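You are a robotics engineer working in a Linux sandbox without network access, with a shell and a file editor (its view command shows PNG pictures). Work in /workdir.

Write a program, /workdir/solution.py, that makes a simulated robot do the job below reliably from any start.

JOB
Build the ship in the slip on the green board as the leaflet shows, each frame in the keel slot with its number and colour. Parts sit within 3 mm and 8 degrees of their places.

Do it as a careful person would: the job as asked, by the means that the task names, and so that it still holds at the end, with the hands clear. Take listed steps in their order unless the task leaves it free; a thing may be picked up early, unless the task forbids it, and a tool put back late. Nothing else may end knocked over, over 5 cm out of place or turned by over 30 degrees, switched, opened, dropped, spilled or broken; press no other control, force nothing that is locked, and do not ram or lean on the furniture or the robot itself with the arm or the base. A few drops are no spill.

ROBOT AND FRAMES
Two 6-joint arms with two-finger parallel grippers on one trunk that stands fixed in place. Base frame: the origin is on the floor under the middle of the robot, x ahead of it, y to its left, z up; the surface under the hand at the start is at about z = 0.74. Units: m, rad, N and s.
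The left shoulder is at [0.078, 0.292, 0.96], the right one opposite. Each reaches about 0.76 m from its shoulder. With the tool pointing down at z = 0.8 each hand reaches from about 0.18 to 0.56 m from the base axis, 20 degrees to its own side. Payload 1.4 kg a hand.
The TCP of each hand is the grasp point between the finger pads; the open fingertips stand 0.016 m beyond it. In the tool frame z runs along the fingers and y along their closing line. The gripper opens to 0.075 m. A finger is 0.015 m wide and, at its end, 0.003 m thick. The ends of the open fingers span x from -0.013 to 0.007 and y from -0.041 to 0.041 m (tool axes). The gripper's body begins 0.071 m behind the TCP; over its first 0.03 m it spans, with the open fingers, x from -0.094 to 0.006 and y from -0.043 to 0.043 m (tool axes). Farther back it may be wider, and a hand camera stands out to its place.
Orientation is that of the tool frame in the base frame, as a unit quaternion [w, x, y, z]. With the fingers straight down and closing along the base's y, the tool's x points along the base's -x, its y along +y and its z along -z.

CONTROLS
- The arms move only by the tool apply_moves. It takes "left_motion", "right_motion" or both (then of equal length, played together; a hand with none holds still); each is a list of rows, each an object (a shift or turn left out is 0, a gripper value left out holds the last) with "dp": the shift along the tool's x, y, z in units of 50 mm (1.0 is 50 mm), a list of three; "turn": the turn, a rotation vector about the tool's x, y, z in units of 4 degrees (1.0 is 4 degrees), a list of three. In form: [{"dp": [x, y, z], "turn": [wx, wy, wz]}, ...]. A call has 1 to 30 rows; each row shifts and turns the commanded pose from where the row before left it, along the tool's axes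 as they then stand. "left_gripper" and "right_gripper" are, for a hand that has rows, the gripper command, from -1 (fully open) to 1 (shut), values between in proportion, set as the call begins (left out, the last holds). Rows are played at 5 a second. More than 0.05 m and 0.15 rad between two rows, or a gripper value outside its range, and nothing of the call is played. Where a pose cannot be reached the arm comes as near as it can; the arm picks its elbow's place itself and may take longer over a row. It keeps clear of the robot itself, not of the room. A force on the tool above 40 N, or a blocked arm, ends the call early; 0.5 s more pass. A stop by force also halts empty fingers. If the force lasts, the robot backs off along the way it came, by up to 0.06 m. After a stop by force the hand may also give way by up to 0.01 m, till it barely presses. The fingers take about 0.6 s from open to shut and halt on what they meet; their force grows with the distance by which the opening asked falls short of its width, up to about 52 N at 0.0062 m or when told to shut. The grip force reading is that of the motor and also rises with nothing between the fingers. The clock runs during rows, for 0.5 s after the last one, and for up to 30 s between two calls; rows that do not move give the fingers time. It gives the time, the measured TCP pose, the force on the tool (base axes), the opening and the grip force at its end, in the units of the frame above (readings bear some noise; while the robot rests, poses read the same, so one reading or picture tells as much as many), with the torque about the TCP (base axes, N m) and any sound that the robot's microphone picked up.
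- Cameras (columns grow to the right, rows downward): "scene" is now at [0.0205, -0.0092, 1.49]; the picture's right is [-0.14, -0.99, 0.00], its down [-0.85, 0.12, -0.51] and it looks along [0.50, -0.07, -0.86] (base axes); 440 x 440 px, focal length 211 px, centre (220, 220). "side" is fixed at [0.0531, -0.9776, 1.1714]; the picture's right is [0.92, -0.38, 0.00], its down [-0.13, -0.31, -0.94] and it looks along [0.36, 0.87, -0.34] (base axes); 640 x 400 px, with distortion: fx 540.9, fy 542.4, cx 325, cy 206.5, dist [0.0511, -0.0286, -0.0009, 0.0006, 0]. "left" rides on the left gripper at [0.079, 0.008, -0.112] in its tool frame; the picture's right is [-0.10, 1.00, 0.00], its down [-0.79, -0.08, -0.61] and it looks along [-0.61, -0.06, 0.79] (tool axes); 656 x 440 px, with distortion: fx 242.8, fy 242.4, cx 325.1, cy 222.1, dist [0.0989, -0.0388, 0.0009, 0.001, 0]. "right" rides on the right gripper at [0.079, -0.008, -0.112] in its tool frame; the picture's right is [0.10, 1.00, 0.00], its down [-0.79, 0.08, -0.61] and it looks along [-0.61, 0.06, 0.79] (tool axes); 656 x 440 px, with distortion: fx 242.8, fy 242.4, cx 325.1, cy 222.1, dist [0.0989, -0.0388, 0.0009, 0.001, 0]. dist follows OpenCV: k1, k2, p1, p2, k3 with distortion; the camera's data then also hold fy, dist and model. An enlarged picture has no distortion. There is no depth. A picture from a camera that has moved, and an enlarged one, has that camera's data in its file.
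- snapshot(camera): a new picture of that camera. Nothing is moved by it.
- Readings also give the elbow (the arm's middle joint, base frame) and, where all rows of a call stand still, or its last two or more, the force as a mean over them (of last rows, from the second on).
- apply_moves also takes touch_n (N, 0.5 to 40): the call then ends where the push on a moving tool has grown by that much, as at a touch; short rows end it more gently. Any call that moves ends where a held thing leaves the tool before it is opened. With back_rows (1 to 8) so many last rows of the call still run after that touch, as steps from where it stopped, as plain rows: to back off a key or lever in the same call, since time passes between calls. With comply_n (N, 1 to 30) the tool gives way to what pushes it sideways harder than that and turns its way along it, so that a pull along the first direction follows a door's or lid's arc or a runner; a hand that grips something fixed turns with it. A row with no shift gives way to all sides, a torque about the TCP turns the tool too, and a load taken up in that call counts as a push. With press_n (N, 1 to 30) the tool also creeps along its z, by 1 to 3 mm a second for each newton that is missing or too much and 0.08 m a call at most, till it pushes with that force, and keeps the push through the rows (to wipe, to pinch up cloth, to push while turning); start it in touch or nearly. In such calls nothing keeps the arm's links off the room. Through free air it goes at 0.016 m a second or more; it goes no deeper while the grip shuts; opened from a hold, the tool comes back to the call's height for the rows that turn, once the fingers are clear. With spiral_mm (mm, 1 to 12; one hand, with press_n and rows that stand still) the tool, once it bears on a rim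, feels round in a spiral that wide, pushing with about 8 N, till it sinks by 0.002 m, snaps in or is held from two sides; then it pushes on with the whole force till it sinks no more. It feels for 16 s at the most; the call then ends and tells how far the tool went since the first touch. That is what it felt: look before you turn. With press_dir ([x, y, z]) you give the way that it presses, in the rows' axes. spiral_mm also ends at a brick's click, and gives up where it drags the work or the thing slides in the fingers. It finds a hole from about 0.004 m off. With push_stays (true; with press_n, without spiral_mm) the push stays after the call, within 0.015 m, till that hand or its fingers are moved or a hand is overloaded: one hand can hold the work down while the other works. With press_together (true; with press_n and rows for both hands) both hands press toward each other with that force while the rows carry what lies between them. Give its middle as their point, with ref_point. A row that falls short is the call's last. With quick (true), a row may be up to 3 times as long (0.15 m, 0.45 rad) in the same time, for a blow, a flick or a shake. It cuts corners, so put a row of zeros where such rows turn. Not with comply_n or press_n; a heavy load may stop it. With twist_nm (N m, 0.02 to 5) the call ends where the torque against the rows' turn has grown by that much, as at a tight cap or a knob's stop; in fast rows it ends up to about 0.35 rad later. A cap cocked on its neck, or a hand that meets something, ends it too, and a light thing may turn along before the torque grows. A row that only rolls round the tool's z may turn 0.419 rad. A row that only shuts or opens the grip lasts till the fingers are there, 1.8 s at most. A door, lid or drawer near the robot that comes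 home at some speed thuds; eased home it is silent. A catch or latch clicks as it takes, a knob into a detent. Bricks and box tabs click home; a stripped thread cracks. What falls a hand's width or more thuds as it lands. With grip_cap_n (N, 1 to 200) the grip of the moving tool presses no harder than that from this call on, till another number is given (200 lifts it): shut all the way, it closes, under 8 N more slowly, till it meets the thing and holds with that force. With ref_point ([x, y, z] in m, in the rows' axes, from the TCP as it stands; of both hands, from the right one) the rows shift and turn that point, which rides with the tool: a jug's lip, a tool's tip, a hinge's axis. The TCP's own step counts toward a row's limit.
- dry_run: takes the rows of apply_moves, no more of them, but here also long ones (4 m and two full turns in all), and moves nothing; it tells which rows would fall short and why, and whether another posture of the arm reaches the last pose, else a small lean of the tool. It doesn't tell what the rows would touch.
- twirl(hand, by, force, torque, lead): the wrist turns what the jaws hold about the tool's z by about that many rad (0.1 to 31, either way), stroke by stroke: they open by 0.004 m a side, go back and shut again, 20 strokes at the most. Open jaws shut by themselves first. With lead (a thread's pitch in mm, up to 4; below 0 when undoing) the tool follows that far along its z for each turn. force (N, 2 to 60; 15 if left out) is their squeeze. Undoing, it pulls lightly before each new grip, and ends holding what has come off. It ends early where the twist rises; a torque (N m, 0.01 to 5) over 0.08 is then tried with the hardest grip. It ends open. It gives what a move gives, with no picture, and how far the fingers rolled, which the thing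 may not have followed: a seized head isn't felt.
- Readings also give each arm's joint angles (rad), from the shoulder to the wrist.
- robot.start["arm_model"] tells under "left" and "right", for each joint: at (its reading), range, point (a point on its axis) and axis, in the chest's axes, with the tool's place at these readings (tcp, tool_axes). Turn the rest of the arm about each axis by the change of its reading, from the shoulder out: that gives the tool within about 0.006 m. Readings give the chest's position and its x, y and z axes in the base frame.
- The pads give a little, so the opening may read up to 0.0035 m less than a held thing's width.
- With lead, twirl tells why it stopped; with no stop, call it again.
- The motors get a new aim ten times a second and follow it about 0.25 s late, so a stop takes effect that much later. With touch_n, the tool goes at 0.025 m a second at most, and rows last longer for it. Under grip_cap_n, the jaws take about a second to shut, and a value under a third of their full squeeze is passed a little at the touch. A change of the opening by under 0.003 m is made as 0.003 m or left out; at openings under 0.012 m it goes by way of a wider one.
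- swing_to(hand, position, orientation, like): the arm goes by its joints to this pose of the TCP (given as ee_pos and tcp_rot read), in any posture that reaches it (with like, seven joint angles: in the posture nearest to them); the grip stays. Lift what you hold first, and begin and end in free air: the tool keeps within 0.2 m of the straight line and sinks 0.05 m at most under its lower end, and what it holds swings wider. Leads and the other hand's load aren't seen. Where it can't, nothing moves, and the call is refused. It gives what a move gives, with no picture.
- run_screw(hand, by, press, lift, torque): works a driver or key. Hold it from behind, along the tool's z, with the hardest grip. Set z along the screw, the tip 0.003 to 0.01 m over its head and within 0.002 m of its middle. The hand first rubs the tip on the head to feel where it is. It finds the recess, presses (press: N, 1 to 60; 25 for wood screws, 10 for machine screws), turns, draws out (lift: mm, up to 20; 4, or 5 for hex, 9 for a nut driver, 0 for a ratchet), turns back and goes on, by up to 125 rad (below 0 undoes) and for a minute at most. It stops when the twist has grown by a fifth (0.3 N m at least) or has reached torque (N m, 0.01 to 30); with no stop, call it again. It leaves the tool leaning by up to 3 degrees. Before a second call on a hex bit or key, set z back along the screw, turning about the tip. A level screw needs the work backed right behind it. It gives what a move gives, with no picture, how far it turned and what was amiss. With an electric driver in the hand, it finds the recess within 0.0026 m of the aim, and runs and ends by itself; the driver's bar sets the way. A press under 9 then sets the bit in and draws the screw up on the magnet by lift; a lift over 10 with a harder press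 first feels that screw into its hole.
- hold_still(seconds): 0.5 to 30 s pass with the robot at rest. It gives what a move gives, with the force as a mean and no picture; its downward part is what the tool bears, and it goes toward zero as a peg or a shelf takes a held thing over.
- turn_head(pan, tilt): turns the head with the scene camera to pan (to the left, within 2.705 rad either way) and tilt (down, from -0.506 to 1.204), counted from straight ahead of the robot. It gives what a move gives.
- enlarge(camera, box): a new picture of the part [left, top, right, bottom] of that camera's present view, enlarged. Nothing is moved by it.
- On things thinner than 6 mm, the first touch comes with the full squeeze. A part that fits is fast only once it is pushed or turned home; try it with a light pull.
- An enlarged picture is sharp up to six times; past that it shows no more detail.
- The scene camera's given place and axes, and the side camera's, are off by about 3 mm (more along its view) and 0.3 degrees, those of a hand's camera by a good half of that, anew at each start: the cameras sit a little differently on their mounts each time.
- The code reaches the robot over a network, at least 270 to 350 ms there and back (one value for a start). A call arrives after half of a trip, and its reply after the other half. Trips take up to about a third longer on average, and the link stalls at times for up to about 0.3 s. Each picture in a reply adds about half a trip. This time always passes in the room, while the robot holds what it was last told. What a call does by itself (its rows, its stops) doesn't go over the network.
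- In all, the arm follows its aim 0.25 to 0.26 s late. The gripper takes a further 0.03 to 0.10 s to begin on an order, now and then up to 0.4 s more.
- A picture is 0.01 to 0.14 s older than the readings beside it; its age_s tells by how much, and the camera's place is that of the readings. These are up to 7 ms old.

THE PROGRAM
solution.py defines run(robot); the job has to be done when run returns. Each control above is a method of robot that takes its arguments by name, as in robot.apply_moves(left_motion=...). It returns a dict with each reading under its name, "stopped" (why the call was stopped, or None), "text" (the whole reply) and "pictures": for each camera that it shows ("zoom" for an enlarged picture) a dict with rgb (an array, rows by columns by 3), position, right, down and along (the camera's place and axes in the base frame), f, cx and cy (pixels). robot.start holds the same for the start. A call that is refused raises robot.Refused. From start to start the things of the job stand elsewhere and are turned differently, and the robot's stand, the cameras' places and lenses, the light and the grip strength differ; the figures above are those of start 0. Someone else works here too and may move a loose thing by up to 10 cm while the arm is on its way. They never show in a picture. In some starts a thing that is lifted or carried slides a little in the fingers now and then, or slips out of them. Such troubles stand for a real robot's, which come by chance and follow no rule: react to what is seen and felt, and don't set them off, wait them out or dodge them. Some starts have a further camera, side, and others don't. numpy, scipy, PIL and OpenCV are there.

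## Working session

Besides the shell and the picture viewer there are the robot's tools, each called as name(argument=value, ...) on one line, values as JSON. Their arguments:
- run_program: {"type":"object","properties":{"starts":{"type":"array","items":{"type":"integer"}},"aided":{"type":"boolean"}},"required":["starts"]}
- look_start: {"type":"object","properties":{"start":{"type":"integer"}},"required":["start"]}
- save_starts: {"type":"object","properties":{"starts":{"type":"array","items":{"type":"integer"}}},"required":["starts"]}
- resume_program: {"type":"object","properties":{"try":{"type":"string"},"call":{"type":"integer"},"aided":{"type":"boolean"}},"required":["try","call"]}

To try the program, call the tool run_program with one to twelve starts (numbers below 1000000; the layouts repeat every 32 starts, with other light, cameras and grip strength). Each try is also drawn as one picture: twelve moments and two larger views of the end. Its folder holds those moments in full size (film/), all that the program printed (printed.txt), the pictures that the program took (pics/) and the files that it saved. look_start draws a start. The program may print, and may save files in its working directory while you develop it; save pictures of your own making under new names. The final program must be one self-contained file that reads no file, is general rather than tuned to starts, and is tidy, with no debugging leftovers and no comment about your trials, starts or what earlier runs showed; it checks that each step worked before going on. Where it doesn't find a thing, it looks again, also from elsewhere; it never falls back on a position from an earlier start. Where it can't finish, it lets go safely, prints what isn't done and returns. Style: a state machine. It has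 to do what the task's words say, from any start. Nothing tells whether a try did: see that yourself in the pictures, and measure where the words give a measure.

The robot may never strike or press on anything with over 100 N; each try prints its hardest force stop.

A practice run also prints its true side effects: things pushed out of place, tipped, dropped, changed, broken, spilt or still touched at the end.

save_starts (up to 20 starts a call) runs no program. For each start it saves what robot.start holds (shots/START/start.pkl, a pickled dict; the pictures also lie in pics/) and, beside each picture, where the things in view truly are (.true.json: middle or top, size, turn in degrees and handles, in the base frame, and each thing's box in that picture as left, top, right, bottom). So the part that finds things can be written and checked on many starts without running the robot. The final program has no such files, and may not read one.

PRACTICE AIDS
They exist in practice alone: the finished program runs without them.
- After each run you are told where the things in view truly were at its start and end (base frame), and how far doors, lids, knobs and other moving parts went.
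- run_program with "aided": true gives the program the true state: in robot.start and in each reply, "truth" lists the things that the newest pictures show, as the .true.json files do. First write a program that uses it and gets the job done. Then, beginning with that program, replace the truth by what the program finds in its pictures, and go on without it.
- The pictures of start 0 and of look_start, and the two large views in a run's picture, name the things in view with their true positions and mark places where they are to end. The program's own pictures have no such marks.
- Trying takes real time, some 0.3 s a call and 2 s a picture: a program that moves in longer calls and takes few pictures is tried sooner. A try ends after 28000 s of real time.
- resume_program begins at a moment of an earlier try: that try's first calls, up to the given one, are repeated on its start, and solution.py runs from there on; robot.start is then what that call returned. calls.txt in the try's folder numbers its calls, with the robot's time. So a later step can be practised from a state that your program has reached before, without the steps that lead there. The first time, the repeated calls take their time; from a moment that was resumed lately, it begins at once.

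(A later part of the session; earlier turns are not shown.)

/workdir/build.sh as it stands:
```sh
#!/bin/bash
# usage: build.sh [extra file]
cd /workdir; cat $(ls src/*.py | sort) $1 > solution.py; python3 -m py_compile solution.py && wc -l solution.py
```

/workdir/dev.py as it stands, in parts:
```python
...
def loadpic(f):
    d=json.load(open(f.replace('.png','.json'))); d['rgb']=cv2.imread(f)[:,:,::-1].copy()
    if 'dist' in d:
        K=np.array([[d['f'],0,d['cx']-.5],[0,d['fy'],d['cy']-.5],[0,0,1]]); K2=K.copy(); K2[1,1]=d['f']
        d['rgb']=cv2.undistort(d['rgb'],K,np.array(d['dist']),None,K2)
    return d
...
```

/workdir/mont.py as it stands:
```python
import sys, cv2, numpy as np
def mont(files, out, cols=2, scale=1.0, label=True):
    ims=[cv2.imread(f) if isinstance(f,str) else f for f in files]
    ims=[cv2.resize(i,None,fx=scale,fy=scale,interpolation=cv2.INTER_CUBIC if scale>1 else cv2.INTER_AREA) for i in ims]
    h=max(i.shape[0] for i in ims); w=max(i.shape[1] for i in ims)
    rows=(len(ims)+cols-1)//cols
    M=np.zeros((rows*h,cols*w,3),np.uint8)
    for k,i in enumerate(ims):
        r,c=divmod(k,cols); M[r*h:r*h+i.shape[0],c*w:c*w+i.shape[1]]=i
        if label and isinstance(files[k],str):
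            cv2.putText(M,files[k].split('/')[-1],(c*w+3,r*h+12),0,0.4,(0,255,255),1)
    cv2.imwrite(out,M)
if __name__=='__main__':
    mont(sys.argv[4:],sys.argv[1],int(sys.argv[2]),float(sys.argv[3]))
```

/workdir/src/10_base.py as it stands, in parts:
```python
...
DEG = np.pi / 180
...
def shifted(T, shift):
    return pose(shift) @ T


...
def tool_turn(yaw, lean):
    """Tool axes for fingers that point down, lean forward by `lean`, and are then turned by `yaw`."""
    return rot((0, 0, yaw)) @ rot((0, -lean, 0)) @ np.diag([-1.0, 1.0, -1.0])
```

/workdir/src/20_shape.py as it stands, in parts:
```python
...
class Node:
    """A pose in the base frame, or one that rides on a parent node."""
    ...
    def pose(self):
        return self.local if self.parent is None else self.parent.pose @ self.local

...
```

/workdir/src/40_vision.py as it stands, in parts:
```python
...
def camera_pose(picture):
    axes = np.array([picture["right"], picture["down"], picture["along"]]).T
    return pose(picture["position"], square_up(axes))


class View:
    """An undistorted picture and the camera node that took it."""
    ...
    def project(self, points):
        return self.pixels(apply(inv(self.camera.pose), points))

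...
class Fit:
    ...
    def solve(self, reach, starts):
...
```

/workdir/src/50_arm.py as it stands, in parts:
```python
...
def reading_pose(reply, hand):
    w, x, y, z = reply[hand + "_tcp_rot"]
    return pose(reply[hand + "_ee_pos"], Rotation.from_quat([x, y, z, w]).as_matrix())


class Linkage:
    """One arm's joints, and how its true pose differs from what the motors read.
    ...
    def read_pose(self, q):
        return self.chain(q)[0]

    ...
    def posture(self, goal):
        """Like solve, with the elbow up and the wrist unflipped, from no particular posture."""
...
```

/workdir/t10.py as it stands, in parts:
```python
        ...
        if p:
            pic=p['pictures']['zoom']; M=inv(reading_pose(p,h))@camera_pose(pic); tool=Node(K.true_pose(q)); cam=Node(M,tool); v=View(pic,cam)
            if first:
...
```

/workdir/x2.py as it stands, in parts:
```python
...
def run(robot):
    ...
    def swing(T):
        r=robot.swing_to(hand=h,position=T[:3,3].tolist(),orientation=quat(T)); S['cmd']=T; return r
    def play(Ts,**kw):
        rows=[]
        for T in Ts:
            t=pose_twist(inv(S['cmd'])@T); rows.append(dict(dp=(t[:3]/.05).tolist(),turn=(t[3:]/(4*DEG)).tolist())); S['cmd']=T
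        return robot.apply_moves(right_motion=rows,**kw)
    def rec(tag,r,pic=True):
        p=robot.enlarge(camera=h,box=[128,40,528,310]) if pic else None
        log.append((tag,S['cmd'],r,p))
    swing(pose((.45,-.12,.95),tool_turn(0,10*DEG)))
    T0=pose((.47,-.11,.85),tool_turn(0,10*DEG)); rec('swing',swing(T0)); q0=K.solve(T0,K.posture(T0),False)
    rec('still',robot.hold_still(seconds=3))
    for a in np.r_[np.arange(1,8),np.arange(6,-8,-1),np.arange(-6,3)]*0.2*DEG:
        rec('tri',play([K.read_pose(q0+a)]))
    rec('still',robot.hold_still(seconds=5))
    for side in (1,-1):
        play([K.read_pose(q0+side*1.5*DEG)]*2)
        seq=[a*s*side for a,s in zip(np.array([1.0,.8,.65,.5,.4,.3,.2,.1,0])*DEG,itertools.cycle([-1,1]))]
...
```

```bash
cd /workdir; sed -i "s/M=inv(reading_pose(p,h))@camera_pose(pic)/M=inv(reading_pose(st,h))@camera_pose(st['pictures'][h])/" t10.py; python3 t10.py;  python3 -c "
import pickle
st,log=pickle.load(open('runs/008_start1/log.pkl','rb')); p=log[0][3]; print({k:v for k,v in p.items() if k!='pictures'})"
```

```text
swing    t=2.7 c  0.00 c-r [-0.06 -0.39  0.01 -0.08  0.27  0.07] c-t [-0.06 -0.38 -0.03 -0.04  0.26  0.06] 0.73 dx [-1.5   0.66 -3.04]
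still    t=7.0 c  0.00 c-r [ 0.   -0.28  0.01 -0.08  0.27  0.07] c-t [-0.06 -0.38 -0.02 -0.06  0.26  0.06] 0.72 dx [-1.51  0.62 -2.99]
tri      t=8.6 c  0.20 c-r [ 0.2  -0.08  0.15  0.12  0.25  0.39] c-t [ 0.14 -0.18  0.11  0.09  0.32  0.24] 0.73 dx [ 0.67 -0.09 -0.81]
tri      t=10.2 c  0.40 c-r [0.23 0.01 0.01 0.2  0.39 0.3 ] c-t [ 0.32 -0.07  0.    0.17  0.39  0.12] 0.72 dx [ 1.12 -1.11 -0.5 ]
tri      t=11.8 c  0.60 c-r [ 0.2  -0.08  0.15 -0.11  0.19  0.39] c-t [ 0.37 -0.1   0.11 -0.12  0.21  0.3 ] 0.71 dx [ 0.83 -2.37 -0.27]
tri      t=13.3 c  0.80 c-r [ 0.34  0.12 -0.05 -0.03  0.39  0.59] c-t [ 0.46  0.08 -0.04  0.01  0.41  0.48] 0.70 dx [ 1.02 -2.6   0.44]
tri      t=14.9 c  1.00 c-r [0.31 0.2  0.04 0.11 0.47 0.27] c-t [0.37 0.14 0.07 0.1  0.4  0.17] 0.69 dx [ 1.73 -1.24  1.39]
tri      t=16.5 c  1.20 c-r [0.11 0.12 0.12 0.09 0.16 0.3 ] c-t [0.24 0.1  0.01 0.17 0.22 0.26] 0.69 dx [ 1.43 -0.84  0.84]
tri      t=18.1 c  1.40 c-r [ 0.31  0.21 -0.08  0.4   0.47  0.61] c-t [ 0.43  0.23 -0.22  0.53  0.42  0.46] 0.68 dx [ 2.37 -1.59  0.8 ]
tri      t=19.7 c  1.20 c-r [ 0.34  0.    0.01 -0.09  0.38  0.41] c-t [ 0.23 -0.04 -0.19  0.07  0.22  0.26] 0.68 dx [-0.24 -1.58 -1.07]
tri      t=21.3 c  1.00 c-r [ 0.14 -0.2  -0.36  0.11  0.18  0.27] c-t [ 0.03 -0.19 -0.5   0.22  0.02  0.08] 0.69 dx [-1.87 -1.1  -3.57]
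tri      t=22.9 c  0.80 c-r [-0.   -0.39 -0.4  -0.08 -0.01  0.01] c-t [-0.17 -0.43 -0.44  0.06 -0.15 -0.12] 0.69 dx [-3.05 -0.37 -5.09]
tri      t=24.5 c  0.60 c-r [-0.09  0.03 -0.59  0.12 -0.04 -0.13] c-t [-0.23 -0.13 -0.6   0.1  -0.16 -0.28] 0.70 dx [-3.29  0.2  -3.58]
tri      t=26.1 c  0.40 c-r [-0.17 -0.28 -0.05 -0.31 -0.24 -0.39] c-t [-0.38 -0.35 -0.08 -0.35 -0.35 -0.48] 0.70 dx [-3.2   1.11 -3.02]
tri      t=27.7 c  0.20 c-r [-0.2  -0.19 -0.48  0.29 -0.33 -0.53] c-t [-0.36 -0.33 -0.48  0.22 -0.44 -0.62] 0.71 dx [-2.67  0.97 -4.66]
tri      t=29.3 c  0.00 c-r [-0.06 -0.39 -0.39  0.09 -0.13  0.02] c-t [-0.26 -0.46 -0.37  0.06 -0.2  -0.21] 0.72 dx [-2.93  0.45 -5.16]
tri      t=30.8 c -0.20 c-r [-0.26 -0.37  0.16  0.17 -0.21 -0.3 ] c-t [-0.28 -0.47  0.06  0.18 -0.31 -0.4 ] 0.74 dx [-0.36  1.64 -3.37]
tri      t=32.4 c -0.40 c-r [-0.29 -0.45 -0.05 -0.02 -0.41 -0.5 ] c-t [-0.43 -0.54 -0.07  0.05 -0.52 -0.58] 0.73 dx [-1.84  1.77 -4.53]
tri      t=34.0 c -0.60 c-r [-0.2  -0.48 -0.08 -0.11 -0.15 -0.18] c-t [-0.35 -0.54 -0.21 -0.06 -0.25 -0.28] 0.74 dx [-2.94  1.23 -5.14]
tri      t=35.6 c -0.80 c-r [-0.17 -0.39 -0.04  0.09 -0.24 -0.33] c-t [-0.37 -0.48 -0.11  0.17 -0.29 -0.46] 0.76 dx [-1.54  2.08 -4.27]
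tri      t=37.3 c -1.00 c-r [-0.25 -0.48  0.21 -0.28 -0.32 -0.18] c-t [-0.28 -0.53  0.14 -0.25 -0.46 -0.32] 0.76 dx [-1.53  0.58 -3.68]
tri      t=38.8 c -1.20 c-r [-0.05 -0.56  0.01 -0.31 -0.12 -0.32] c-t [-0.25 -0.6  -0.07 -0.28 -0.24 -0.41] 0.76 dx [-2.83  0.55 -5.17]
tri      t=40.4 c -1.40 c-r [-0.08 -0.36 -0.36  0.12 -0.04 -0.01] c-t [-0.27 -0.43 -0.54  0.14 -0.17 -0.12] 0.76 dx [-3.27  0.59 -5.97]
tri      t=42.0 c -1.20 c-r [-0.17 -0.16 -0.16  0.09 -0.01  0.08] c-t [-0.07 -0.22 -0.28  0.15  0.01  0.05] 0.76 dx [-1.26  0.03 -3.02]
tri      t=43.6 c -1.00 c-r [ 0.15  0.04 -0.25  0.41 -0.15 -0.01] c-t [ 0.1   0.01 -0.46  0.44 -0.11 -0.08] 0.76 dx [ 0.11 -1.16 -1.94]
tri      t=45.2 c -0.80 c-r [ 0.12  0.24 -0.05 -0.02 -0.01  0.19] c-t [ 0.2   0.2  -0.21  0.1  -0.01  0.09] 0.75 dx [ 0.38 -1.69  0.56]
tri      t=46.8 c -0.60 c-r [ 0.15  0.44 -0.19  0.29  0.19  0.28] c-t [ 0.22  0.35 -0.28  0.35  0.19  0.26] 0.76 dx [ 1.17 -1.09  1.57]
tri      t=48.5 c -0.40 c-r [ 0.23  0.41 -0.45  0.37  0.39  0.07] c-t [ 0.13  0.38 -0.51  0.31  0.32 -0.04] 0.75 dx [-0.48 -0.28  0.78]
tri      t=50.0 c -0.20 c-r [ 0.03  0.44 -0.19  0.12  0.07  0.22] c-t [ 0.12  0.43 -0.27  0.15  0.14  0.12] 0.74 dx [ 0.27 -0.59  2.18]
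tri      t=51.6 c  0.00 c-r [ 0.11  0.64 -0.17  0.32  0.39  0.07] c-t [ 0.18  0.57 -0.26  0.21  0.33 -0.02] 0.74 dx [ 0.78 -0.19  3.28]
tri      t=53.2 c  0.20 c-r [ 0.03  0.73 -0.19  0.29  0.07  0.22] c-t [ 0.17  0.59 -0.25  0.35  0.15  0.14] 0.73 dx [ 1.56 -0.42  3.44]
tri      t=54.8 c  0.40 c-r [-0.    0.24  0.41 -0.08 -0.13  0.19] c-t [ 0.09  0.15  0.4  -0.08 -0.06  0.14] 0.73 dx [ 2.23 -0.03  2.94]
still    t=61.1 c  0.40 c-r [-0.    0.24  0.41 -0.08 -0.13  0.19] c-t [ 0.05  0.13  0.41 -0.08 -0.08  0.11] 0.72 dx [2.13 0.14 2.79]
dither2  t=67.4 c  0.00 c-r [ 0.    0.01 -0.45  0.32 -0.01  0.02] c-t [-0.07 -0.03 -0.47  0.32 -0.03 -0.12] 0.72 dx [-1.24  0.08 -2.26]
dither1  t=71.8 c  0.00 c-r [ 0.11  0.35 -0.28  0.32  0.05  0.07] c-t [ 0.06  0.2  -0.32  0.24  0.04 -0.1 ] 0.72 dx [-0.09 -0.32  0.18]
direct   t=74.6 c  0.00 c-r [-0.06 -0.85  0.23 -0.31  0.16 -0.21] c-t [-0.26 -1.05  0.2  -0.34 -0.04 -0.36] 0.72 dx [-3.05  1.05 -7.18]
slow     t=78.5 c  0.00 c-r [ 0.   -0.56 -0.39  0.21 -0.24  0.07] c-t [-0.18 -0.68 -0.4   0.21 -0.28 -0.06] 0.72 dx [-2.5  -0.39 -6.94]
dither2  t=84.7 c  0.00 c-r [-0.06 -0.45  0.52 -0.31  0.04 -0.1 ] c-t [-0.14 -0.5   0.45 -0.25  0.02 -0.21] 0.74 dx [-0.24  1.36 -1.88]
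dither1  t=89.2 c  0.00 c-r [-0.06  0.24 -0.28  0.09 -0.01  0.02] c-t [-0.18  0.17 -0.36  0.09 -0.04 -0.14] 0.73 dx [-1.63  0.86 -0.32]
direct   t=92.0 c  0.00 c-r [ 0.    0.01  1.32 -0.42  0.16  0.07] c-t [ 0.1  -0.11  1.02 -0.38  0.21  0.01] 0.74 dx [3.22 1.2  3.73]
slow     t=95.9 c  0.00 c-r [ 0.12  0.41 -0.45  0.37  0.45  0.42] c-t [ 0.22  0.35 -0.49  0.44  0.5   0.3 ] 0.73 dx [ 0.14 -0.48  0.67]
far      t=99.0 c -30.63 c-r [ 0.08 -0.27  0.14 -0.01 -0.19  0.48]
far      t=102.7 c  8.97 c-r [-0.08  0.52 -0.33 -0.05 -0.01 -0.43]
back     t=105.3 c  0.00 c-r [-0.06  0.76 -0.97  0.32  0.27  0.3 ] c-t [-0.29  0.65 -1.17  0.6   0.41  0.26] 0.73 dx [-3.58  2.03 -0.12]
down cmd [ 450. -110.  790.] read [ 450.1 -110.8  791.6] F [-1.3, -0.2, 1.4] None c-r [ 0.04  0.43 -0.49  0.25 -0.13  0.16] true [ 449.11 -108.87  792.04]
press cmd [ 450. -110.  774.] read [ 450.5 -109.8  778.1] F [0.8, 0.6, 0.5] None c-r [-0.07  0.59 -0.24  0.02 -0.13  0.04]
press cmd [ 450. -110.  770.] read [ 450.7 -109.6  773.3] F [1.0, -0.1, 0.3] None c-r [-0.07  0.52 -0.02 -0.07 -0.13  0.04] true [ 450.21 -108.44  773.42]
press cmd [ 450. -110.  766.] read [ 450.6 -109.4  769.7] F [3.2, 0.8, 0.1] None c-r [-0.07  0.58 -0.22  0.01 -0.13  0.04]
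press cmd [ 450. -110.  762.] read [ 451.  -109.   765.2] F [0.1, 0.1, 0.9] None c-r [-0.07  0.53 -0.04 -0.01 -0.13  0.04] true [ 450.67 -108.35  765.62]
press cmd [ 450. -110.  758.] read [ 450.7 -108.4  762.5] F [5.7, 1.1, 0.8] None c-r [-0.24  0.73 -0.17  0.04 -0.13  0.04]
press cmd [ 450. -110.  754.] read [ 450.2 -108.3  761.9] F [-3.7, -2.0, 4.0] None c-r [-0.24  0.99 -0.02 -0.66 -0.13  0.04] true [ 450.48 -108.44  762.33]
press cmd [ 450. -110.  750.] read [ 450.8 -109.2  761.5] F [-2.2, -0.6, 6.2] None c-r [-0.13  1.42  0.23 -1.23 -0.13  0.04]
press cmd [ 450. -110.  746.] read [ 450.1 -108.   761.4] F [-6.8, -2.2, 7.2] None c-r [-0.24  1.75  0.41 -1.91 -0.13  0.04] true [ 450.53 -108.41  762.27]
press cmd [ 450. -110.  742.] read [ 451.  -109.6  761.3] F [-0.9, -1.5, 6.6] None c-r [-0.07  2.21  0.51 -2.46 -0.13  0.04]
press cmd [ 450. -110.  738.] read [ 451.  -109.8  761.2] F [-1.0, -0.8, 9.2] None c-r [-0.07  2.67  0.59 -3.01 -0.13  0.04] true [ 450.51 -108.43  762.3 ]
press cmd [ 450. -110.  734.] read [ 450.7 -109.4  761. ] F [-0.3, -0.2, 10.8] None c-r [-0.07  3.14  0.66 -3.43 -0.01  0.04]
press cmd [ 450. -110.  730.] read [ 450.6 -109.2  760.8] F [-0.4, -1.3, 13.5] None c-r [-0.07  3.62  0.71 -3.97  0.1   0.04] true [ 450.55 -108.48  762.26]
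up cmd [ 450. -110.  790.] read [ 445.6 -112.7  782.9] F [-0.8, -0.3, -0.6] None c-r [ 0.16 -0.37 -1.13  0.54  0.1   0.16] true [ 444.83 -110.9   782.25]
touch cmd [ 450. -110.  730.] read [ 448.5 -110.7  781. ] F [5.0, 2.2, -1.3] stopped in row 2 (right hand): the force on the tool changed by as much as was asked; the commanded pose now lies on the row's line, as far along as the tool got c-r [ 0.04  5.92  1.05 -6.83  0.1   0.16] true [ 447.92 -109.57  780.53]
after cmd [ 450. -110.  730.] read [ 447.5 -112.3  818.1] F [-0.8, 0.2, -1.6] None c-r [  0.16   8.9    4.2  -13.47   0.1    0.27] true [ 446.78 -110.08  817.4 ]
swing    t=2.4 c  0.00 c-r [-0.16 -0.43  0.33 -0.4   0.28  0.02] c-t [-0.16 -0.43  0.31 -0.39  0.28  0.01] 0.73 dx [-1.69  1.53 -1.88]
still    t=6.8 c  0.00 c-r [-0.04 -0.43  0.33 -0.29  0.17  0.02] c-t [-0.17 -0.41  0.29 -0.37  0.26  0.  ] 0.73 dx [-1.69  1.51 -1.84]
still    t=61.4 c  0.40 c-r [ 0.01  0.37 -0.19  0.22  0.17  0.42] c-t [ 0.17  0.39 -0.2   0.06  0.25  0.36] 0.73 dx [ 0.27 -0.82  2.14]
dither2  t=67.7 c  0.00 c-r [-0.04  0.25 -0.7   0.22 -0.12 -0.21] c-t [-0.11  0.26 -0.69  0.11 -0.07 -0.21] 0.73 dx [-2.66 -0.27 -1.02]
dither1  t=72.1 c  0.00 c-r [ 0.24  0.14 -0.41 -0.01  0.05  0.19] c-t [ 0.05  0.19 -0.36 -0.11  0.06  0.13] 0.72 dx [-1.73 -1.14 -0.13]
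direct   t=74.9 c  0.00 c-r [-0.04 -0.26 -0.48 -0.4  -0.24  0.02] c-t [-0.28 -0.04 -0.54 -0.21 -0.2  -0.09] 0.72 dx [-4.16  0.01 -2.7 ]
slow     t=78.8 c  0.00 c-r [-0.27 -0.55  0.1  -0.41 -0.35 -0.38] c-t [-0.42 -0.5   0.08 -0.5  -0.31 -0.48] 0.72 dx [-3.5   1.46 -3.49]
dither2  t=85.0 c  0.00 c-r [0.01 0.02 0.1  0.11 0.05 0.02] c-t [-0.07  0.1   0.07 -0.03  0.11 -0.04] 0.73 dx [0.04 0.98 1.13]
dither1  t=89.5 c  0.00 c-r [-0.16  0.14 -0.82  0.62  0.05  0.07] c-t [-0.06  0.14 -0.75  0.45  0.07  0.06] 0.73 dx [-1.84 -0.13 -2.14]
direct   t=92.4 c  0.00 c-r [ 0.53  0.54 -0.19  0.4   0.17  0.42] c-t [ 0.63  0.61 -0.37  0.35  0.24  0.43] 0.75 dx [ 2.46 -3.93  3.1 ]
slow     t=96.3 c  0.00 c-r [ 0.24  0.25 -0.07  0.22  0.28  0.19] c-t [ 0.31  0.3  -0.15  0.09  0.43  0.27] 0.74 dx [ 0.7  -1.24  1.72]
far      t=99.5 c -30.64 c-r [-0.03  0.26 -0.57  0.57 -0.29  0.47]
far      t=103.2 c  8.98 c-r [ 0.11 -0.17  0.59 -0.22 -0.12 -0.19]
back     t=105.8 c -0.00 c-r [-0.27  0.37 -0.58  0.39  0.28  0.42] c-t [-0.47  0.44 -0.64  0.34  0.35  0.37] 0.73 dx [-2.99  3.56  0.58]
down cmd [ 450. -110.  790.] read [ 450.1 -109.3  792.8] F [-6.2, -2.1, 0.4] None c-r [-0.06  0.56 -0.4   0.27  0.11  0.04] true [ 447.93 -108.5   793.65]
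up cmd [ 450. -110.  790.] read [ 446.2 -111.4  781.6] F [-0.3, 0.0, -1.4] None c-r [ 0.17 -1.27  0.06 -0.13  0.39  0.33] true [ 444.06 -110.83  781.38]
touch cmd [ 450. -110.  730.] read [ 450.2 -109.1  779.3] F [-0.1, 1.1, -0.1] stopped in row 2 (right hand): the force on the tool changed by as much as was asked; the commanded pose now lies on the row's line, as far along as the tool got c-r [ 0.06  5.01  2.18 -7.33  0.39  0.27] true [ 448.23 -109.11  779.82]
after cmd [ 450. -110.  730.] read [ 448.3 -110.1  817.5] F [0.3, 0.0, -1.7] None c-r [  0.06   8.34   4.98 -13.74   0.39   0.33] true [ 446.45 -109.85  817.64]
{'stopped': None, 'text': '1.69 times; it has an f, cx and cy of its own', '1.69 times; it has an f, cx and cy of its own': ''}
```

```bash
cd /workdir; rm runs/008_*/log.pkl; python3 - <<'EOF'
s=open('x2.py').read()
head=s[:s.index("    swing(pose((.45,-.12,.95)")]
open('xhead.py','w').write(head)
open('x3.py','w').write(head+'''
    def rec(tag,r): log.append((tag,S['cmd'],{k:v for k,v in r.items() if k!='pictures'}))
    swing(pose((.45,-.12,.95),tool_turn(0,10*DEG)))
    T0=pose((.47,-.11,.87),tool_turn(0,10*DEG)); rec('swing',swing(T0)); q0=K.solve(T0,K.posture(T0),False)
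    for k in range(6): rec('zero1',play([T0]))
    for k in range(3): rec('zero8',play([T0]*8))
    for k in range(1,9): rec('tiny',play([shifted(T0,(.0001*k,0,0))]))
    rec('home',play([T0]))
    for j in (0,1,2,3):
        for a in [.2,.4,.6,.8,1.0,1.2,1.4,1.2,1.0,.8,.6,.4,.2,0]:
            rec('j%d'%j,play([K.read_pose(q0+np.eye(6)[j]*a*DEG)]))
    for n in (1,4,12):
        for k in range(4):
            play([shifted(T0,(0,0,.02))]*2)
            r=play([shifted(T0,(0,0,.02*(1-(i+1)/n))) for i in range(n)]); rec('down%d'%n,r)
            rec('  then',robot.hold_still(seconds=.5))
    for k in range(4):
        play([shifted(T0,(0,0,.02))]*2); rec('swing',swing(T0))
    pickle.dump((st,log),open('log.pkl','wb'))
''')
EOF
./build.sh x3.py
cat > t11.py <<'EOF'
from dev import *
st,log=pickle.load(open(f'runs/{sys.argv[1]}/log.pkl','rb')); h='right'; K=Linkage(st,h); q00=None
for tag,cmd,r in log:
    q=np.array(r[h+'_joint angles'])[K.JOINTS]; qc=K.solve(cmd,q,False); Tr=reading_pose(r,h)
    if q00 is None: q00=qc
    print(f"{tag:7s}{r['time']:6.1f} r {(q-q00)/DEG} c-r {(qc-q)/DEG} dx {(Tr-cmd)[:3,3]*1e3} F {r[h+'_force']}")
EOF
```

```text
792 solution.py
```

run_program(starts=[1])

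```text
start 1: the program ran to its end; ended at 151 s after 120 calls; force stops 0; side effects: none; picture: runs/009_start1/film.png
truly, at the start (base frame, m): plywood keel middle [0.38, -0.046, 0.783], turned -90.0 degrees; number one frame middle [0.42, 0.319, 0.773], turned -90.0 degrees; number two frame middle [0.56, 0.273, 0.773], turned -90.0 degrees; number three frame middle [0.42, 0.227, 0.773], turned -90.0 degrees; number four frame middle [0.56, 0.365, 0.773], turned -90.0 degrees; number five frame middle [0.42, 0.365, 0.773], turned -90.0 degrees; number six frame middle [0.56, 0.227, 0.773], turned -90.0 degrees; number seven frame middle [0.42, 0.273, 0.773], turned -90.0 degrees; number eight frame middle [0.56, 0.319, 0.773], turned -90.0 degrees; number nine frame middle [0.56, 0.181, 0.773], turned -90.0 degrees; aft deck middle [0.648, -0.351, 0.755], turned -29.0 degrees; fore deck middle [0.48, -0.348, 0.755], turned -90.0 degrees; white deckhouse middle [0.401, -0.276, 0.759], turned -112.0 degrees; cargo grating middle [0.307, -0.467, 0.754], turned 12.0 degrees; brass capstan middle [0.41, -0.442, 0.756], turned 111.0 degrees; water cask middle [0.35, -0.181, 0.755], turned -113.0 degrees
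truly, at the end (base frame, m): plywood keel middle [0.38, -0.046, 0.783], turned -90.0 degrees; number one frame middle [0.42, 0.319, 0.773], turned -90.0 degrees; number two frame middle [0.56, 0.273, 0.773], turned -90.0 degrees; number three frame middle [0.42, 0.227, 0.773], turned -90.0 degrees; number four frame middle [0.56, 0.365, 0.773], turned -90.0 degrees; number five frame middle [0.42, 0.365, 0.773], turned -90.0 degrees; number six frame middle [0.56, 0.227, 0.773], turned -90.0 degrees; number seven frame middle [0.42, 0.273, 0.773], turned -90.0 degrees; number eight frame middle [0.56, 0.319, 0.773], turned -90.0 degrees; number nine frame middle [0.56, 0.181, 0.773], turned -90.0 degrees; aft deck middle [0.648, -0.351, 0.755], turned -29.0 degrees; fore deck middle [0.48, -0.348, 0.755], turned -90.0 degrees; white deckhouse middle [0.401, -0.276, 0.759], turned -112.0 degrees; cargo grating middle [0.307, -0.467, 0.754], turned 12.0 degrees; brass capstan middle [0.41, -0.442, 0.756], turned 111.0 degrees; water cask middle [0.35, -0.181, 0.755], turned -113.0 degrees
```

```bash
cd /workdir; python3 t11.py 009_start1 | sed 's/  */ /g'
```

```text
swing 2.6 r [ 0.17 -0.01 -0.03 0.16 -0.45 -0.07] c-r [-0.17 0.01 0.03 -0.16 0.45 0.07] dx [-1.8 2. 0.1] F [-0.3, -0.2, 1.1]
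zero1 3.7 r [ 0.17 -0.01 -0.03 0.04 -0.45 -0.07] c-r [-0.17 0.01 0.03 -0.04 0.45 0.07] dx [-1.5 2.1 0.3] F [0.2, 1.0, 1.2]
zero1 4.8 r [ 0.17 -0.01 -0.03 0.04 -0.45 -0.07] c-r [-0.17 0.01 0.03 -0.04 0.45 0.07] dx [-1.5 2. 0.3] F [-1.0, 0.7, -0.3]
zero1 5.8 r [ 0.17 -0.01 -0.03 0.04 -0.39 -0.07] c-r [-0.17 0.01 0.03 -0.04 0.39 0.07] dx [-1.5 2. 0.3] F [0.2, -0.7, 0.1]
zero1 6.9 r [ 0.17 -0.01 -0.03 0.04 -0.39 -0.07] c-r [-0.17 0.01 0.03 -0.04 0.39 0.07] dx [-1.5 1.9 0.3] F [0.7, 0.5, 0.6]
zero1 8.0 r [ 0.17 -0.01 -0.03 0.04 -0.39 -0.07] c-r [-0.17 0.01 0.03 -0.04 0.39 0.07] dx [-1.4 1.9 0.3] F [0.6, 0.1, 0.0]
zero1 9.0 r [ 0.17 -0.01 -0.03 0.04 -0.39 -0.07] c-r [-0.17 0.01 0.03 -0.04 0.39 0.07] dx [-1.4 1.8 0.3] F [-0.2, 0.8, -0.1]
zero8 11.5 r [ 0.17 -0.01 -0.03 0.04 -0.39 -0.07] c-r [-0.17 0.01 0.03 -0.04 0.39 0.07] dx [-1.4 1.8 0.3] F [1.4, 0.3, -0.2]
zero8 14.0 r [ 0.17 -0.01 -0.03 0.04 -0.39 -0.07] c-r [-0.17 0.01 0.03 -0.04 0.39 0.07] dx [-1.4 1.7 0.3] F [0.1, 0.9, 1.1]
zero8 16.4 r [ 0.17 -0.01 -0.03 0.04 -0.39 -0.07] c-r [-0.17 0.01 0.03 -0.04 0.39 0.07] dx [-1.3 1.6 0.3] F [0.2, 0.1, 0.3]
tiny 17.5 r [ 0.17 -0.01 -0.03 0.04 -0.39 -0.07] c-r [-0.18 0.03 -0.02 -0.03 0.39 0.07] dx [-1.4 1.6 0.2] F [0.4, 0.3, -0.1]
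tiny 18.5 r [ 0.17 -0.12 0.2 -0.01 -0.39 -0.07] c-r [-0.18 0.17 -0.28 0.05 0.39 0.06] dx [-1.9 1.6 -0.3] F [1.4, 0.5, 0.6]
tiny 19.6 r [ 0.17 -0.01 0.2 -0.01 -0.39 -0.07] c-r [-0.19 0.08 -0.33 0.06 0.39 0.06] dx [-2. 1.6 -0.4] F [1.1, 1.6, 0.6]
tiny 20.6 r [ 0.17 -0.01 0.09 0.04 -0.39 -0.07] c-r [-0.19 0.11 -0.25 0.03 0.39 0.05] dx [-2. 1.7 -0.4] F [0.1, -0.3, -0.9]
tiny 21.7 r [ 0.17 -0.01 0.09 0.04 -0.39 -0.07] c-r [-0.2 0.13 -0.3 0.04 0.38 0.05] dx [-2.1 1.7 -0.3] F [-0.9, -0.4, -0.7]
tiny 22.8 r [ 0.06 -0.01 -0.2 0.04 -0.39 -0.07] c-r [-0.09 0.15 -0.05 0.06 0.38 0.04] dx [-1.2 1.9 0.5] F [-1.2, -0.6, 0.0]
tiny 23.8 r [ 0.17 -0.01 -0.08 0.04 -0.39 -0.07] c-r [-0.21 0.18 -0.21 0.08 0.38 0.04] dx [-1.4 2.2 0.6] F [-0.7, -0.2, -0.7]
tiny 24.9 r [ 0.17 -0.01 -0.08 0.04 -0.39 -0.07] c-r [-0.21 0.2 -0.25 0.09 0.38 0.03] dx [-1.5 2.2 0.5] F [0.1, -0.2, -0.1]
home 25.9 r [ 0.06 -0.01 -0.08 0.04 -0.39 -0.07] c-r [-0.06 0.01 0.08 -0.04 0.39 0.07] dx [-0.6 1.9 0.6] F [1.2, -0.5, -0.1]
j0 27.0 r [ 0.17 -0.01 -0.08 0.04 -0.39 -0.02] c-r [ 0.03 0.01 0.09 -0.05 0.39 0.02] dx [-0.33 0.87 0.6 ] F [0.3, 0.7, -0.4]
j0 28.1 r [ 0.17 -0.01 -0.2 0.39 -0.39 -0.07] c-r [ 0.23 0.01 0.2 -0.39 0.39 0.07] dx [-0.46 -0.46 1.1 ] F [-3.5, -0.7, 0.6]
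j0 29.1 r [ 0.4 -0.01 -0.2 0.39 -0.39 0.1 ] c-r [ 0.2 0.01 0.2 -0.39 0.39 -0.1 ] dx [-0.38 -0.38 0.9 ] F [0.2, 0.1, 1.0]
j0 30.2 r [ 0.69 -0.01 0.37 -0.24 -0.16 -0.02] c-r [ 0.11 0.01 -0.37 0.24 0.16 0.02] dx [-0.7 -0.7 -1.7] F [-5.0, -2.5, -1.4]
j0 31.3 r [ 0.8 -0.01 0.2 -0.13 -0.04 -0.02] c-r [ 0.2 0.01 -0.2 0.12 0.04 0.02] dx [ 0.08 -1.12 -1. ] F [-1.7, -0.8, -0.1]
j0 32.3 r [ 0.97 -0.01 0.2 -0.13 -0.04 -0.02] c-r [ 0.23 0.01 -0.2 0.12 0.04 0.02] dx [ 0.17 -1.44 -0.8 ] F [-0.8, 0.3, -0.7]
j0 33.4 r [ 1.26 -0.01 0.32 -0.13 -0.04 -0.07] c-r [ 0.14 0.01 -0.31 0.12 0.04 0.07] dx [-0.03 -0.96 -0.6 ] F [0.5, 0.8, 0.5]
j0 34.4 r [ 1.2 -0.01 0.2 -0.13 -0.04 -0.07] c-r [-0. 0.01 -0.2 0.13 0.04 0.07] dx [-0.43 -0.04 -0.5 ] F [2.6, 0.0, -0.3]
j0 35.5 r [ 1.09 -0.01 0.2 -0.01 -0.16 -0.07] c-r [-0.09 0.01 -0.2 0.01 0.16 0.07] dx [-1.02 0.08 -0.5 ] F [-1.0, -2.1, -0.1]
j0 36.5 r [ 0.86 -0.01 0.09 0.04 -0.16 -0.02] c-r [-0.06 0.01 -0.09 -0.05 0.16 0.02] dx [-1.1 0.7 0.2] F [-2.0, -0.9, -0.6]
j0 37.6 r [ 0.69 -0.01 0.09 0.04 -0.04 -0.02] c-r [-0.09 0.01 -0.09 -0.05 0.04 0.02] dx [-1.18 0.72 -0.2 ] F [-0.7, -0.3, -1.0]
j0 38.6 r [ 0.57 0.1 -0.43 0.39 -0.16 -0.02] c-r [-0.17 -0.11 0.43 -0.39 0.16 0.02] dx [-0.26 1.64 1.4 ] F [-3.6, -0.7, -0.5]
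j0 39.7 r [ 0.29 -0.01 -0.08 0.04 -0.04 0.1 ] c-r [-0.09 0.01 0.09 -0.05 0.04 -0.1 ] dx [-0.23 1.17 0.7 ] F [0.4, 1.3, -0.1]
j0 40.8 r [ 0.17 -0.01 -0.08 0.04 -0.04 0.1 ] c-r [-0.17 0.01 0.09 -0.05 0.04 -0.1 ] dx [-0.5 1.6 0.4] F [0.5, -0.6, -0.5]
j1 41.8 r [ 0.06 -0.01 0.37 -0.24 -0.04 -0.02] c-r [-0.06 0.21 -0.37 0.24 0.04 0.02] dx [-1.01 0.63 0.01] F [1.5, 0.6, 1.8]
j1 42.9 r [ 0.17 -0.01 0.37 -0.42 -0.04 0.1 ] c-r [-0.17 0.41 -0.37 0.41 0.04 -0.1 ] dx [-0.31 1.46 1.71] F [3.7, 1.6, 0.2]
j1 44.0 r [ 0.17 0.39 -0.08 0.27 -0.04 0.1 ] c-r [-0.17 0.21 0.09 -0.28 0.04 -0.1 ] dx [-0.61 1. 1.72] F [-0.5, -0.7, 1.0]
j1 45.0 r [ 0.06 0.39 -0.08 0.16 -0.04 -0.02] c-r [-0.06 0.4 0.09 -0.16 0.04 0.02] dx [-0.01 0.93 3.52] F [-1.9, 0.2, 0.4]
j1 46.2 r [ 0.06 0.68 0.2 -0.13 0.01 -0.02] c-r [-0.06 0.32 -0.2 0.12 -0.01 0.02] dx [-0.3 0.67 1.33] F [-5.5, -2.1, -0.7]
j1 47.3 r [ 0.06 0.91 -0.08 -0.13 -0.04 -0.02] c-r [-0.06 0.29 0.09 0.13 0.04 0.02] dx [0.71 1.51 2.83] F [0.6, -0.5, 1.0]
j1 48.4 r [ 0.17 1.19 -0.08 0.04 -0.04 -0.02] c-r [-0.17 0.2 0.09 -0.05 0.04 0.02] dx [0.13 1.55 2.13] F [-0.8, 0.2, 0.6]
j1 49.5 r [ 0.17 1.48 -0.71 0.39 -0.04 -0.02] c-r [-0.17 -0.28 0.72 -0.39 0.04 0.02] dx [0.41 1.81 1.03] F [-2.6, -1.5, 0.5]
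j1 50.5 r [ 0.06 1.37 -0.48 0.16 -0.04 -0.02] c-r [-0.06 -0.37 0.49 -0.16 0.04 0.02] dx [ 0.4 1.47 -0.67] F [1.3, -0.3, -0.5]
j1 51.5 r [ 0.17 1.19 -0.2 -0.01 0.01 0.1 ] c-r [-0.17 -0.4 0.2 0.01 -0.01 -0.1 ] dx [-0.51 1.33 -2.18] F [5.8, 2.5, 0.9]
j1 52.6 r [ 0.17 1.31 -0.2 0.16 0.01 -0.02] c-r [-0.17 -0.71 0.2 -0.16 -0.01 0.02] dx [-1.01 0.9 -4.08] F [-0.8, -0.5, -0.8]
j1 53.7 r [ 0.17 1.19 -0.48 0.39 -0.04 0.1 ] c-r [-0.17 -0.79 0.49 -0.39 0.04 -0.1 ] dx [-1.31 1.76 -3.49] F [5.0, 1.5, -0.3]
j1 54.7 r [ 0.29 0.68 -0.31 -0.01 0.01 -0.02] c-r [-0.29 -0.48 0.32 0.01 -0.01 0.02] dx [-0.31 1.93 -2.09] F [5.2, 2.0, 0.1]
j1 55.8 r [ 0.06 0.51 -0.31 0.04 -0.04 0.1 ] c-r [-0.06 -0.51 0.32 -0.05 0.04 -0.1 ] dx [ 0. 1.1 -2.3] F [1.9, 1.2, 0.2]
j2 56.8 r [ 0. 0.51 -0.08 0.04 -0.04 -0.02] c-r [ 0. -0.51 0.29 -0.05 0.04 0.02] dx [ 0.6 0.8 -2.03] F [2.0, 0.3, -0.2]
j2 57.9 r [ 0. 0.39 0.37 -0.13 -0.04 -0.02] c-r [ 0. -0.39 0.03 0.12 0.04 0.02] dx [-0.01 0.3 -2.37] F [-2.7, -0.2, -0.5]
j2 59.0 r [ 0. 0.39 0.2 0.16 -0.04 -0.02] c-r [ 0. -0.39 0.4 -0.16 0.04 0.02] dx [ 0.69 0.31 -0.81] F [-1.0, -1.0, -0.1]
j2 60.0 r [ 0.06 0.28 0.37 0.04 -0.04 0.1 ] c-r [-0.06 -0.28 0.43 -0.05 0.04 -0.1 ] dx [ 0.99 1.31 -0.46] F [3.1, 1.4, 0.7]
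j2 61.3 r [ 0. 0.39 0.72 0.04 -0.04 -0.02] c-r [ 0. -0.39 0.29 -0.05 0.04 0.02] dx [ 0.5 0.11 -1.71] F [-5.1, -1.6, -0.7]
j2 62.3 r [ 0.06 0.28 0.78 0.04 -0.04 0.1 ] c-r [-0.06 -0.28 0.43 -0.05 0.04 -0.1 ] dx [ 0.6 1.52 -0.36] F [0.7, 0.8, 0.7]
j2 63.4 r [ 0. 0.28 1.18 -0.01 -0.04 -0.02] c-r [ 0. -0.28 0.23 0.01 0.04 0.02] dx [ 0.91 0.23 -1.41] F [-3.6, -2.7, -0.5]
j2 64.5 r [ 0. 0.28 1.01 0.16 -0.04 -0.02] c-r [ 0. -0.28 0.2 -0.16 0.04 0.02] dx [-0.5 0.32 -1.36] F [-4.7, -1.4, -1.3]
j2 65.6 r [ 0.06 0.39 0.49 0.44 -0.04 -0.02] c-r [-0.06 -0.39 0.51 -0.45 0.04 0.02] dx [-0.4 0.41 -0.21] F [-1.9, -1.9, -1.1]
j2 66.6 r [ 0.06 0.28 0.6 0.04 0.01 -0.02] c-r [-0.06 -0.28 0.2 -0.05 -0.01 0.02] dx [-0.01 0.61 -1.06] F [1.6, 0.4, 1.6]
j2 67.7 r [ 0.06 0.28 0.49 0.27 0.01 -0.02] c-r [-0.06 -0.28 0.11 -0.27 -0.01 0.02] dx [-0.91 0.11 -1.81] F [-1.0, 0.0, -1.0]
j2 68.8 r [ 0.17 0.39 0.49 -0.13 -0.04 0.1 ] c-r [-0.17 -0.4 -0.08 0.12 0.05 -0.1 ] dx [-1.01 1.6 -2.77] F [-5.3, -2.4, -1.2]
j2 69.9 r [ 0.06 0.28 0.2 0.04 -0.04 -0.02] c-r [-0.06 -0.28 0. -0.05 0.04 0.02] dx [-0.8 0.5 -2.33] F [-0.5, -1.4, -0.2]
j2 71.0 r [ 0.06 0.28 -0.71 0.44 0.01 -0.02] c-r [-0.06 -0.28 0.72 -0.45 -0.01 0.02] dx [0.2 0.9 0.3] F [2.2, 1.8, -0.1]
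j3 72.0 r [ 0.06 0.28 -0.08 0.16 -0.04 -0.02] c-r [-0.06 -0.28 0.09 0.04 0.04 0.02] dx [ 0.08 0.75 -1.7 ] F [0.8, 0.5, -0.3]
j3 73.1 r [ 0. 0.16 0.32 0.04 0.01 -0.02] c-r [ 0. -0.17 -0.31 0.35 -0.01 0.02] dx [-0.54 0.2 -2.81] F [-0.9, 0.2, -0.3]
j3 74.1 r [ 0. 0.1 0.49 0.04 0.01 -0.02] c-r [ 0. -0.11 -0.48 0.55 -0.01 0.02] dx [-0.16 0.35 -2.83] F [2.0, 1.7, 0.4]
j3 75.4 r [0.06 0.1 0.6 0.27 0.01 0.1 ] c-r [-0.06 -0.1 -0.6 0.52 -0.01 -0.1 ] dx [-0.98 0.4 -3.44] F [-5.4, -1.8, -0.8]
j3 76.5 r [ 0.06 0.1 0.6 0.44 0.01 -0.02] c-r [-0.06 -0.1 -0.6 0.55 -0.01 0.02] dx [-0.7 0.25 -3.06] F [-1.1, 0.2, -0.9]
j3 77.7 r [ 0.06 -0.01 0.6 0.56 0.01 -0.02] c-r [-0.06 0.01 -0.59 0.63 -0.01 0.02] dx [-0.82 0.49 -2.58] F [4.9, 1.8, 0.7]
j3 78.8 r [ 0.06 -0.01 0.72 0.79 0.01 -0.02] c-r [-0.06 0.01 -0.72 0.61 -0.01 0.02] dx [-0.74 0.14 -2.7 ] F [1.5, -0.3, 0.5]
j3 79.8 r [ 0. -0.01 0.6 0.79 0.01 -0.02] c-r [ 0. 0.01 -0.59 0.41 -0.01 0.02] dx [-1.32 -0.31 -2.68] F [-0.3, 0.5, -0.9]
j3 80.9 r [ 0.06 0.1 -0.08 1.19 0.01 -0.02] c-r [-0.06 -0.1 0.09 -0.19 -0.01 0.02] dx [-0.4 0.15 -0.06] F [-4.1, -2.0, -1.4]
j3 81.9 r [ 0. -0.01 0.2 0.56 0.13 -0.02] c-r [ 0. 0.01 -0.2 0.24 -0.13 0.02] dx [ 0.42 -0.4 -0.34] F [5.7, 3.2, 1.1]
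j3 83.0 r [ 0.06 0.1 -0.03 0.79 0.01 -0.02] c-r [-0.06 -0.1 0.03 -0.19 -0.01 0.02] dx [-0.86 0.05 -0.33] F [-1.8, -0.8, -0.6]
j3 84.1 r [ 0.06 0.1 -0.31 0.79 0.01 -0.02] c-r [-0.06 -0.1 0.31 -0.39 -0.01 0.02] dx [-0.54 0.3 0.59] F [-0.4, 0.1, -0.4]
j3 85.2 r [ 0.06 0.1 -0.31 0.79 0.01 -0.02] c-r [-0.06 -0.1 0.31 -0.59 -0.01 0.02] dx [-1.12 -0.35 0.6 ] F [-1.1, -0.8, -0.1]
j3 86.2 r [ 0. -0.12 0.37 -0.24 0.01 -0.02] c-r [ 0. 0.12 -0.37 0.24 -0.01 0.02] dx [-0.9 -0.9 -1.1] F [0.5, -0.1, 0.3]
down1 88.5 r [ 0. -0.01 -0.83 0.16 0.01 -0.02] c-r [ 0. 0.01 0.83 -0.16 -0.01 0.02] dx [3.1 1.5 4.1] F [0.5, -0.2, 3.0]
 then 89.9 r [-0.11 -0.12 -0.83 0.16 0.01 -0.02] c-r [ 0.11 0.13 0.83 -0.16 -0.01 0.02] dx [3.5 0.8 4.2] F [0.2, 0.0, -0.1]
down1 92.2 r [-0.11 -0.12 0.49 -0.42 0.01 -0.02] c-r [ 0.11 0.12 -0.49 0.41 -0.01 0.02] dx [-0.2 -1. -1.2] F [-0.1, 0.4, 0.5]
 then 93.5 r [-0.11 -0.12 0.6 -0.53 0.01 -0.02] c-r [ 0.11 0.12 -0.6 0.53 -0.01 0.02] dx [-0.3 -1. -1.5] F [-0.1, -0.2, 0.0]
down1 95.9 r [-0.11 -0.41 0.37 -0.42 0.01 -0.02] c-r [ 0.11 0.41 -0.37 0.41 -0.01 0.02] dx [ 0.9 -0.3 1.5] F [-1.9, -0.9, -0.6]
 then 97.2 r [ 0. -0.41 0.37 -0.42 0.01 -0.02] c-r [ 0. 0.41 -0.37 0.41 -0.01 0.02] dx [0.7 0. 1.3] F [-0.8, 0.0, 1.1]
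down1 99.5 r [ 0. -0.3 -0.2 0.16 0.01 -0.02] c-r [ 0. 0.29 0.2 -0.16 -0.01 0.02] dx [ 1. -0.1 3.4] F [0.1, 0.6, 0.9]
 then 100.8 r [ 0. -0.3 -0.2 0.16 0.01 -0.02] c-r [ 0. 0.29 0.2 -0.16 -0.01 0.02] dx [ 1. -0.1 3.5] F [0.3, 0.2, 0.4]
down4 103.8 r [ 0. -0.41 0.09 -0.01 0.01 -0.02] c-r [ 0. 0.41 -0.08 0.01 -0.01 0.02] dx [ 0.5 -0.3 2.4] F [-0.3, 0.3, -0.1]
 then 105.1 r [ 0. -0.41 0.09 -0.01 0.01 -0.02] c-r [ 0. 0.41 -0.08 0.01 -0.01 0.02] dx [ 0.5 -0.3 2.4] F [0.0, 0.3, -0.1]
down4 108.0 r [ 0. -0.64 0.49 -0.13 0.01 -0.02] c-r [ 0. 0.64 -0.48 0.12 -0.01 0.02] dx [-0.6 -0.5 2.5] F [1.9, 0.7, -0.1]
 then 109.4 r [ 0. -0.53 0.49 -0.13 0.01 -0.02] c-r [ 0. 0.52 -0.48 0.12 -0.01 0.02] dx [-0.7 -0.5 2.4] F [0.4, 0.0, 0.3]
down4 112.3 r [ 0.06 -0.3 -0.2 0.16 0.01 -0.02] c-r [-0.06 0.29 0.2 -0.16 -0.01 0.02] dx [0.8 1.3 3.3] F [-3.5, -1.6, -1.3]
 then 113.7 r [ 0. -0.3 -0.2 0.16 0.01 -0.02] c-r [ 0. 0.29 0.2 -0.16 -0.01 0.02] dx [1. 0. 3.7] F [-0.7, -0.5, 0.4]
down4 116.5 r [ 0. -0.3 -0.31 0.27 0.01 -0.02] c-r [ 0. 0.29 0.32 -0.27 -0.01 0.02] dx [0.8 0.3 3.8] F [-0.8, -0.1, 0.0]
 then 117.9 r [ 0. -0.3 -0.31 0.27 0.01 -0.02] c-r [ 0. 0.29 0.32 -0.27 -0.01 0.02] dx [0.7 0.5 3.9] F [0.4, 0.5, 0.1]
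down12 122.4 r [ 0. -0.41 0.37 -0.01 0.01 -0.02] c-r [ 0. 0.41 -0.37 0.01 -0.01 0.02] dx [-0.9 -0.7 1. ] F [-0.8, 0.0, 0.8]
 then 123.8 r [ 0. -0.41 0.37 -0.01 0.01 -0.02] c-r [ 0. 0.41 -0.37 0.01 -0.01 0.02] dx [-1. -0.7 1.2] F [0.5, 0.6, 0.2]
down12 128.3 r [ 0. -0.7 0.49 0.04 0.01 -0.02] c-r [ 0. 0.7 -0.49 -0.04 -0.01 0.02] dx [-1.6 -0.7 3.3] F [0.7, 0.0, -0.7]
 then 129.6 r [ 0. -0.7 0.49 0.04 0.01 -0.02] c-r [ 0. 0.7 -0.49 -0.04 -0.01 0.02] dx [-1.6 -0.7 3.3] F [-0.4, -0.1, 0.3]
down12 134.2 r [ 0. -0.7 0.49 -0.01 0.01 -0.02] c-r [ 0. 0.7 -0.49 0.01 -0.01 0.02] dx [-1.1 -0.7 3.1] F [3.6, 1.6, 1.2]
 then 135.5 r [ 0. -0.64 0.49 -0.01 0.01 -0.02] c-r [ 0. 0.64 -0.48 0.01 -0.01 0.02] dx [-1.3 -0.5 2.9] F [0.6, 1.8, -0.6]
down12 140.0 r [ 0. -0.81 0.2 0.27 0.01 -0.02] c-r [ 0. 0.81 -0.2 -0.27 -0.01 0.02] dx [-0.8 -0.2 5.7] F [0.2, 0.2, 1.6]
 then 141.4 r [ 0. -0.81 0.2 0.27 0.01 -0.02] c-r [ 0. 0.81 -0.2 -0.27 -0.01 0.02] dx [-0.8 -0.2 5.6] F [0.5, 0.6, 0.6]
swing 143.7 r [ 0. -0.64 0.09 -0.13 0.01 -0.02] c-r [ 0. 0.64 -0.09 0.13 -0.01 0.02] dx [0.9 0.2 4.2] F [2.4, 1.3, -0.1]
swing 146.1 r [-0.11 -0.41 -0.2 0.04 0.01 -0.02] c-r [ 0.11 0.41 0.2 -0.04 -0.01 0.02] dx [ 1.3 -0.4 3.8] F [-0.1, 0.0, 1.8]
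swing 148.4 r [ 0. -0.41 -0.31 0.04 0.01 -0.02] c-r [ 0. 0.41 0.31 -0.04 -0.01 0.02] dx [1.7 0.2 4.3] F [0.8, -0.3, 0.3]
swing 150.7 r [ 0. -0.41 -0.03 -0.13 0.01 -0.02] c-r [ 0. 0.41 0.03 0.13 -0.01 0.02] dx [0.9 0.5 3.3] F [1.3, 0.4, 1.4]
```

```bash
cd /workdir
python3 - <<'EOF'
from dev import *
ims=[]
for f in ('runs/007_start1/pics/000_scene.png','runs/007_start1/pics/000_side.png'):
    p=loadpic(f); v=View(p,Node(camera_pose(p))); s=2.2 if 'scene' in f else 1.6
    im=cv2.resize(np.clip(255*(p['rgb'][:,:,::-1]/255)**.6,0,255).astype(np.uint8),None,fx=s,fy=s,interpolation=cv2.INTER_CUBIC)
    def line(a,b,c):
        u=v.project(np.linspace(a,b,40))*s
        for x in u: cv2.circle(im,tuple(int(k) for k in x),1,c,-1)
    x0,x1,y,z,z0=-.12,.12,.38,.893,.843
    for zz in (z,z0):
        for a,b in [((x0,-y),(x1,-y)),((x1,-y),(x1,y)),((x1,y),(x0,y))]: line((*a,zz),(*b,zz),(0,0,255) if zz==z else (0,255,255))
    ims.append(im)
mont(ims,'v/a.png',2)
EOF
```

```text
(no output)
```

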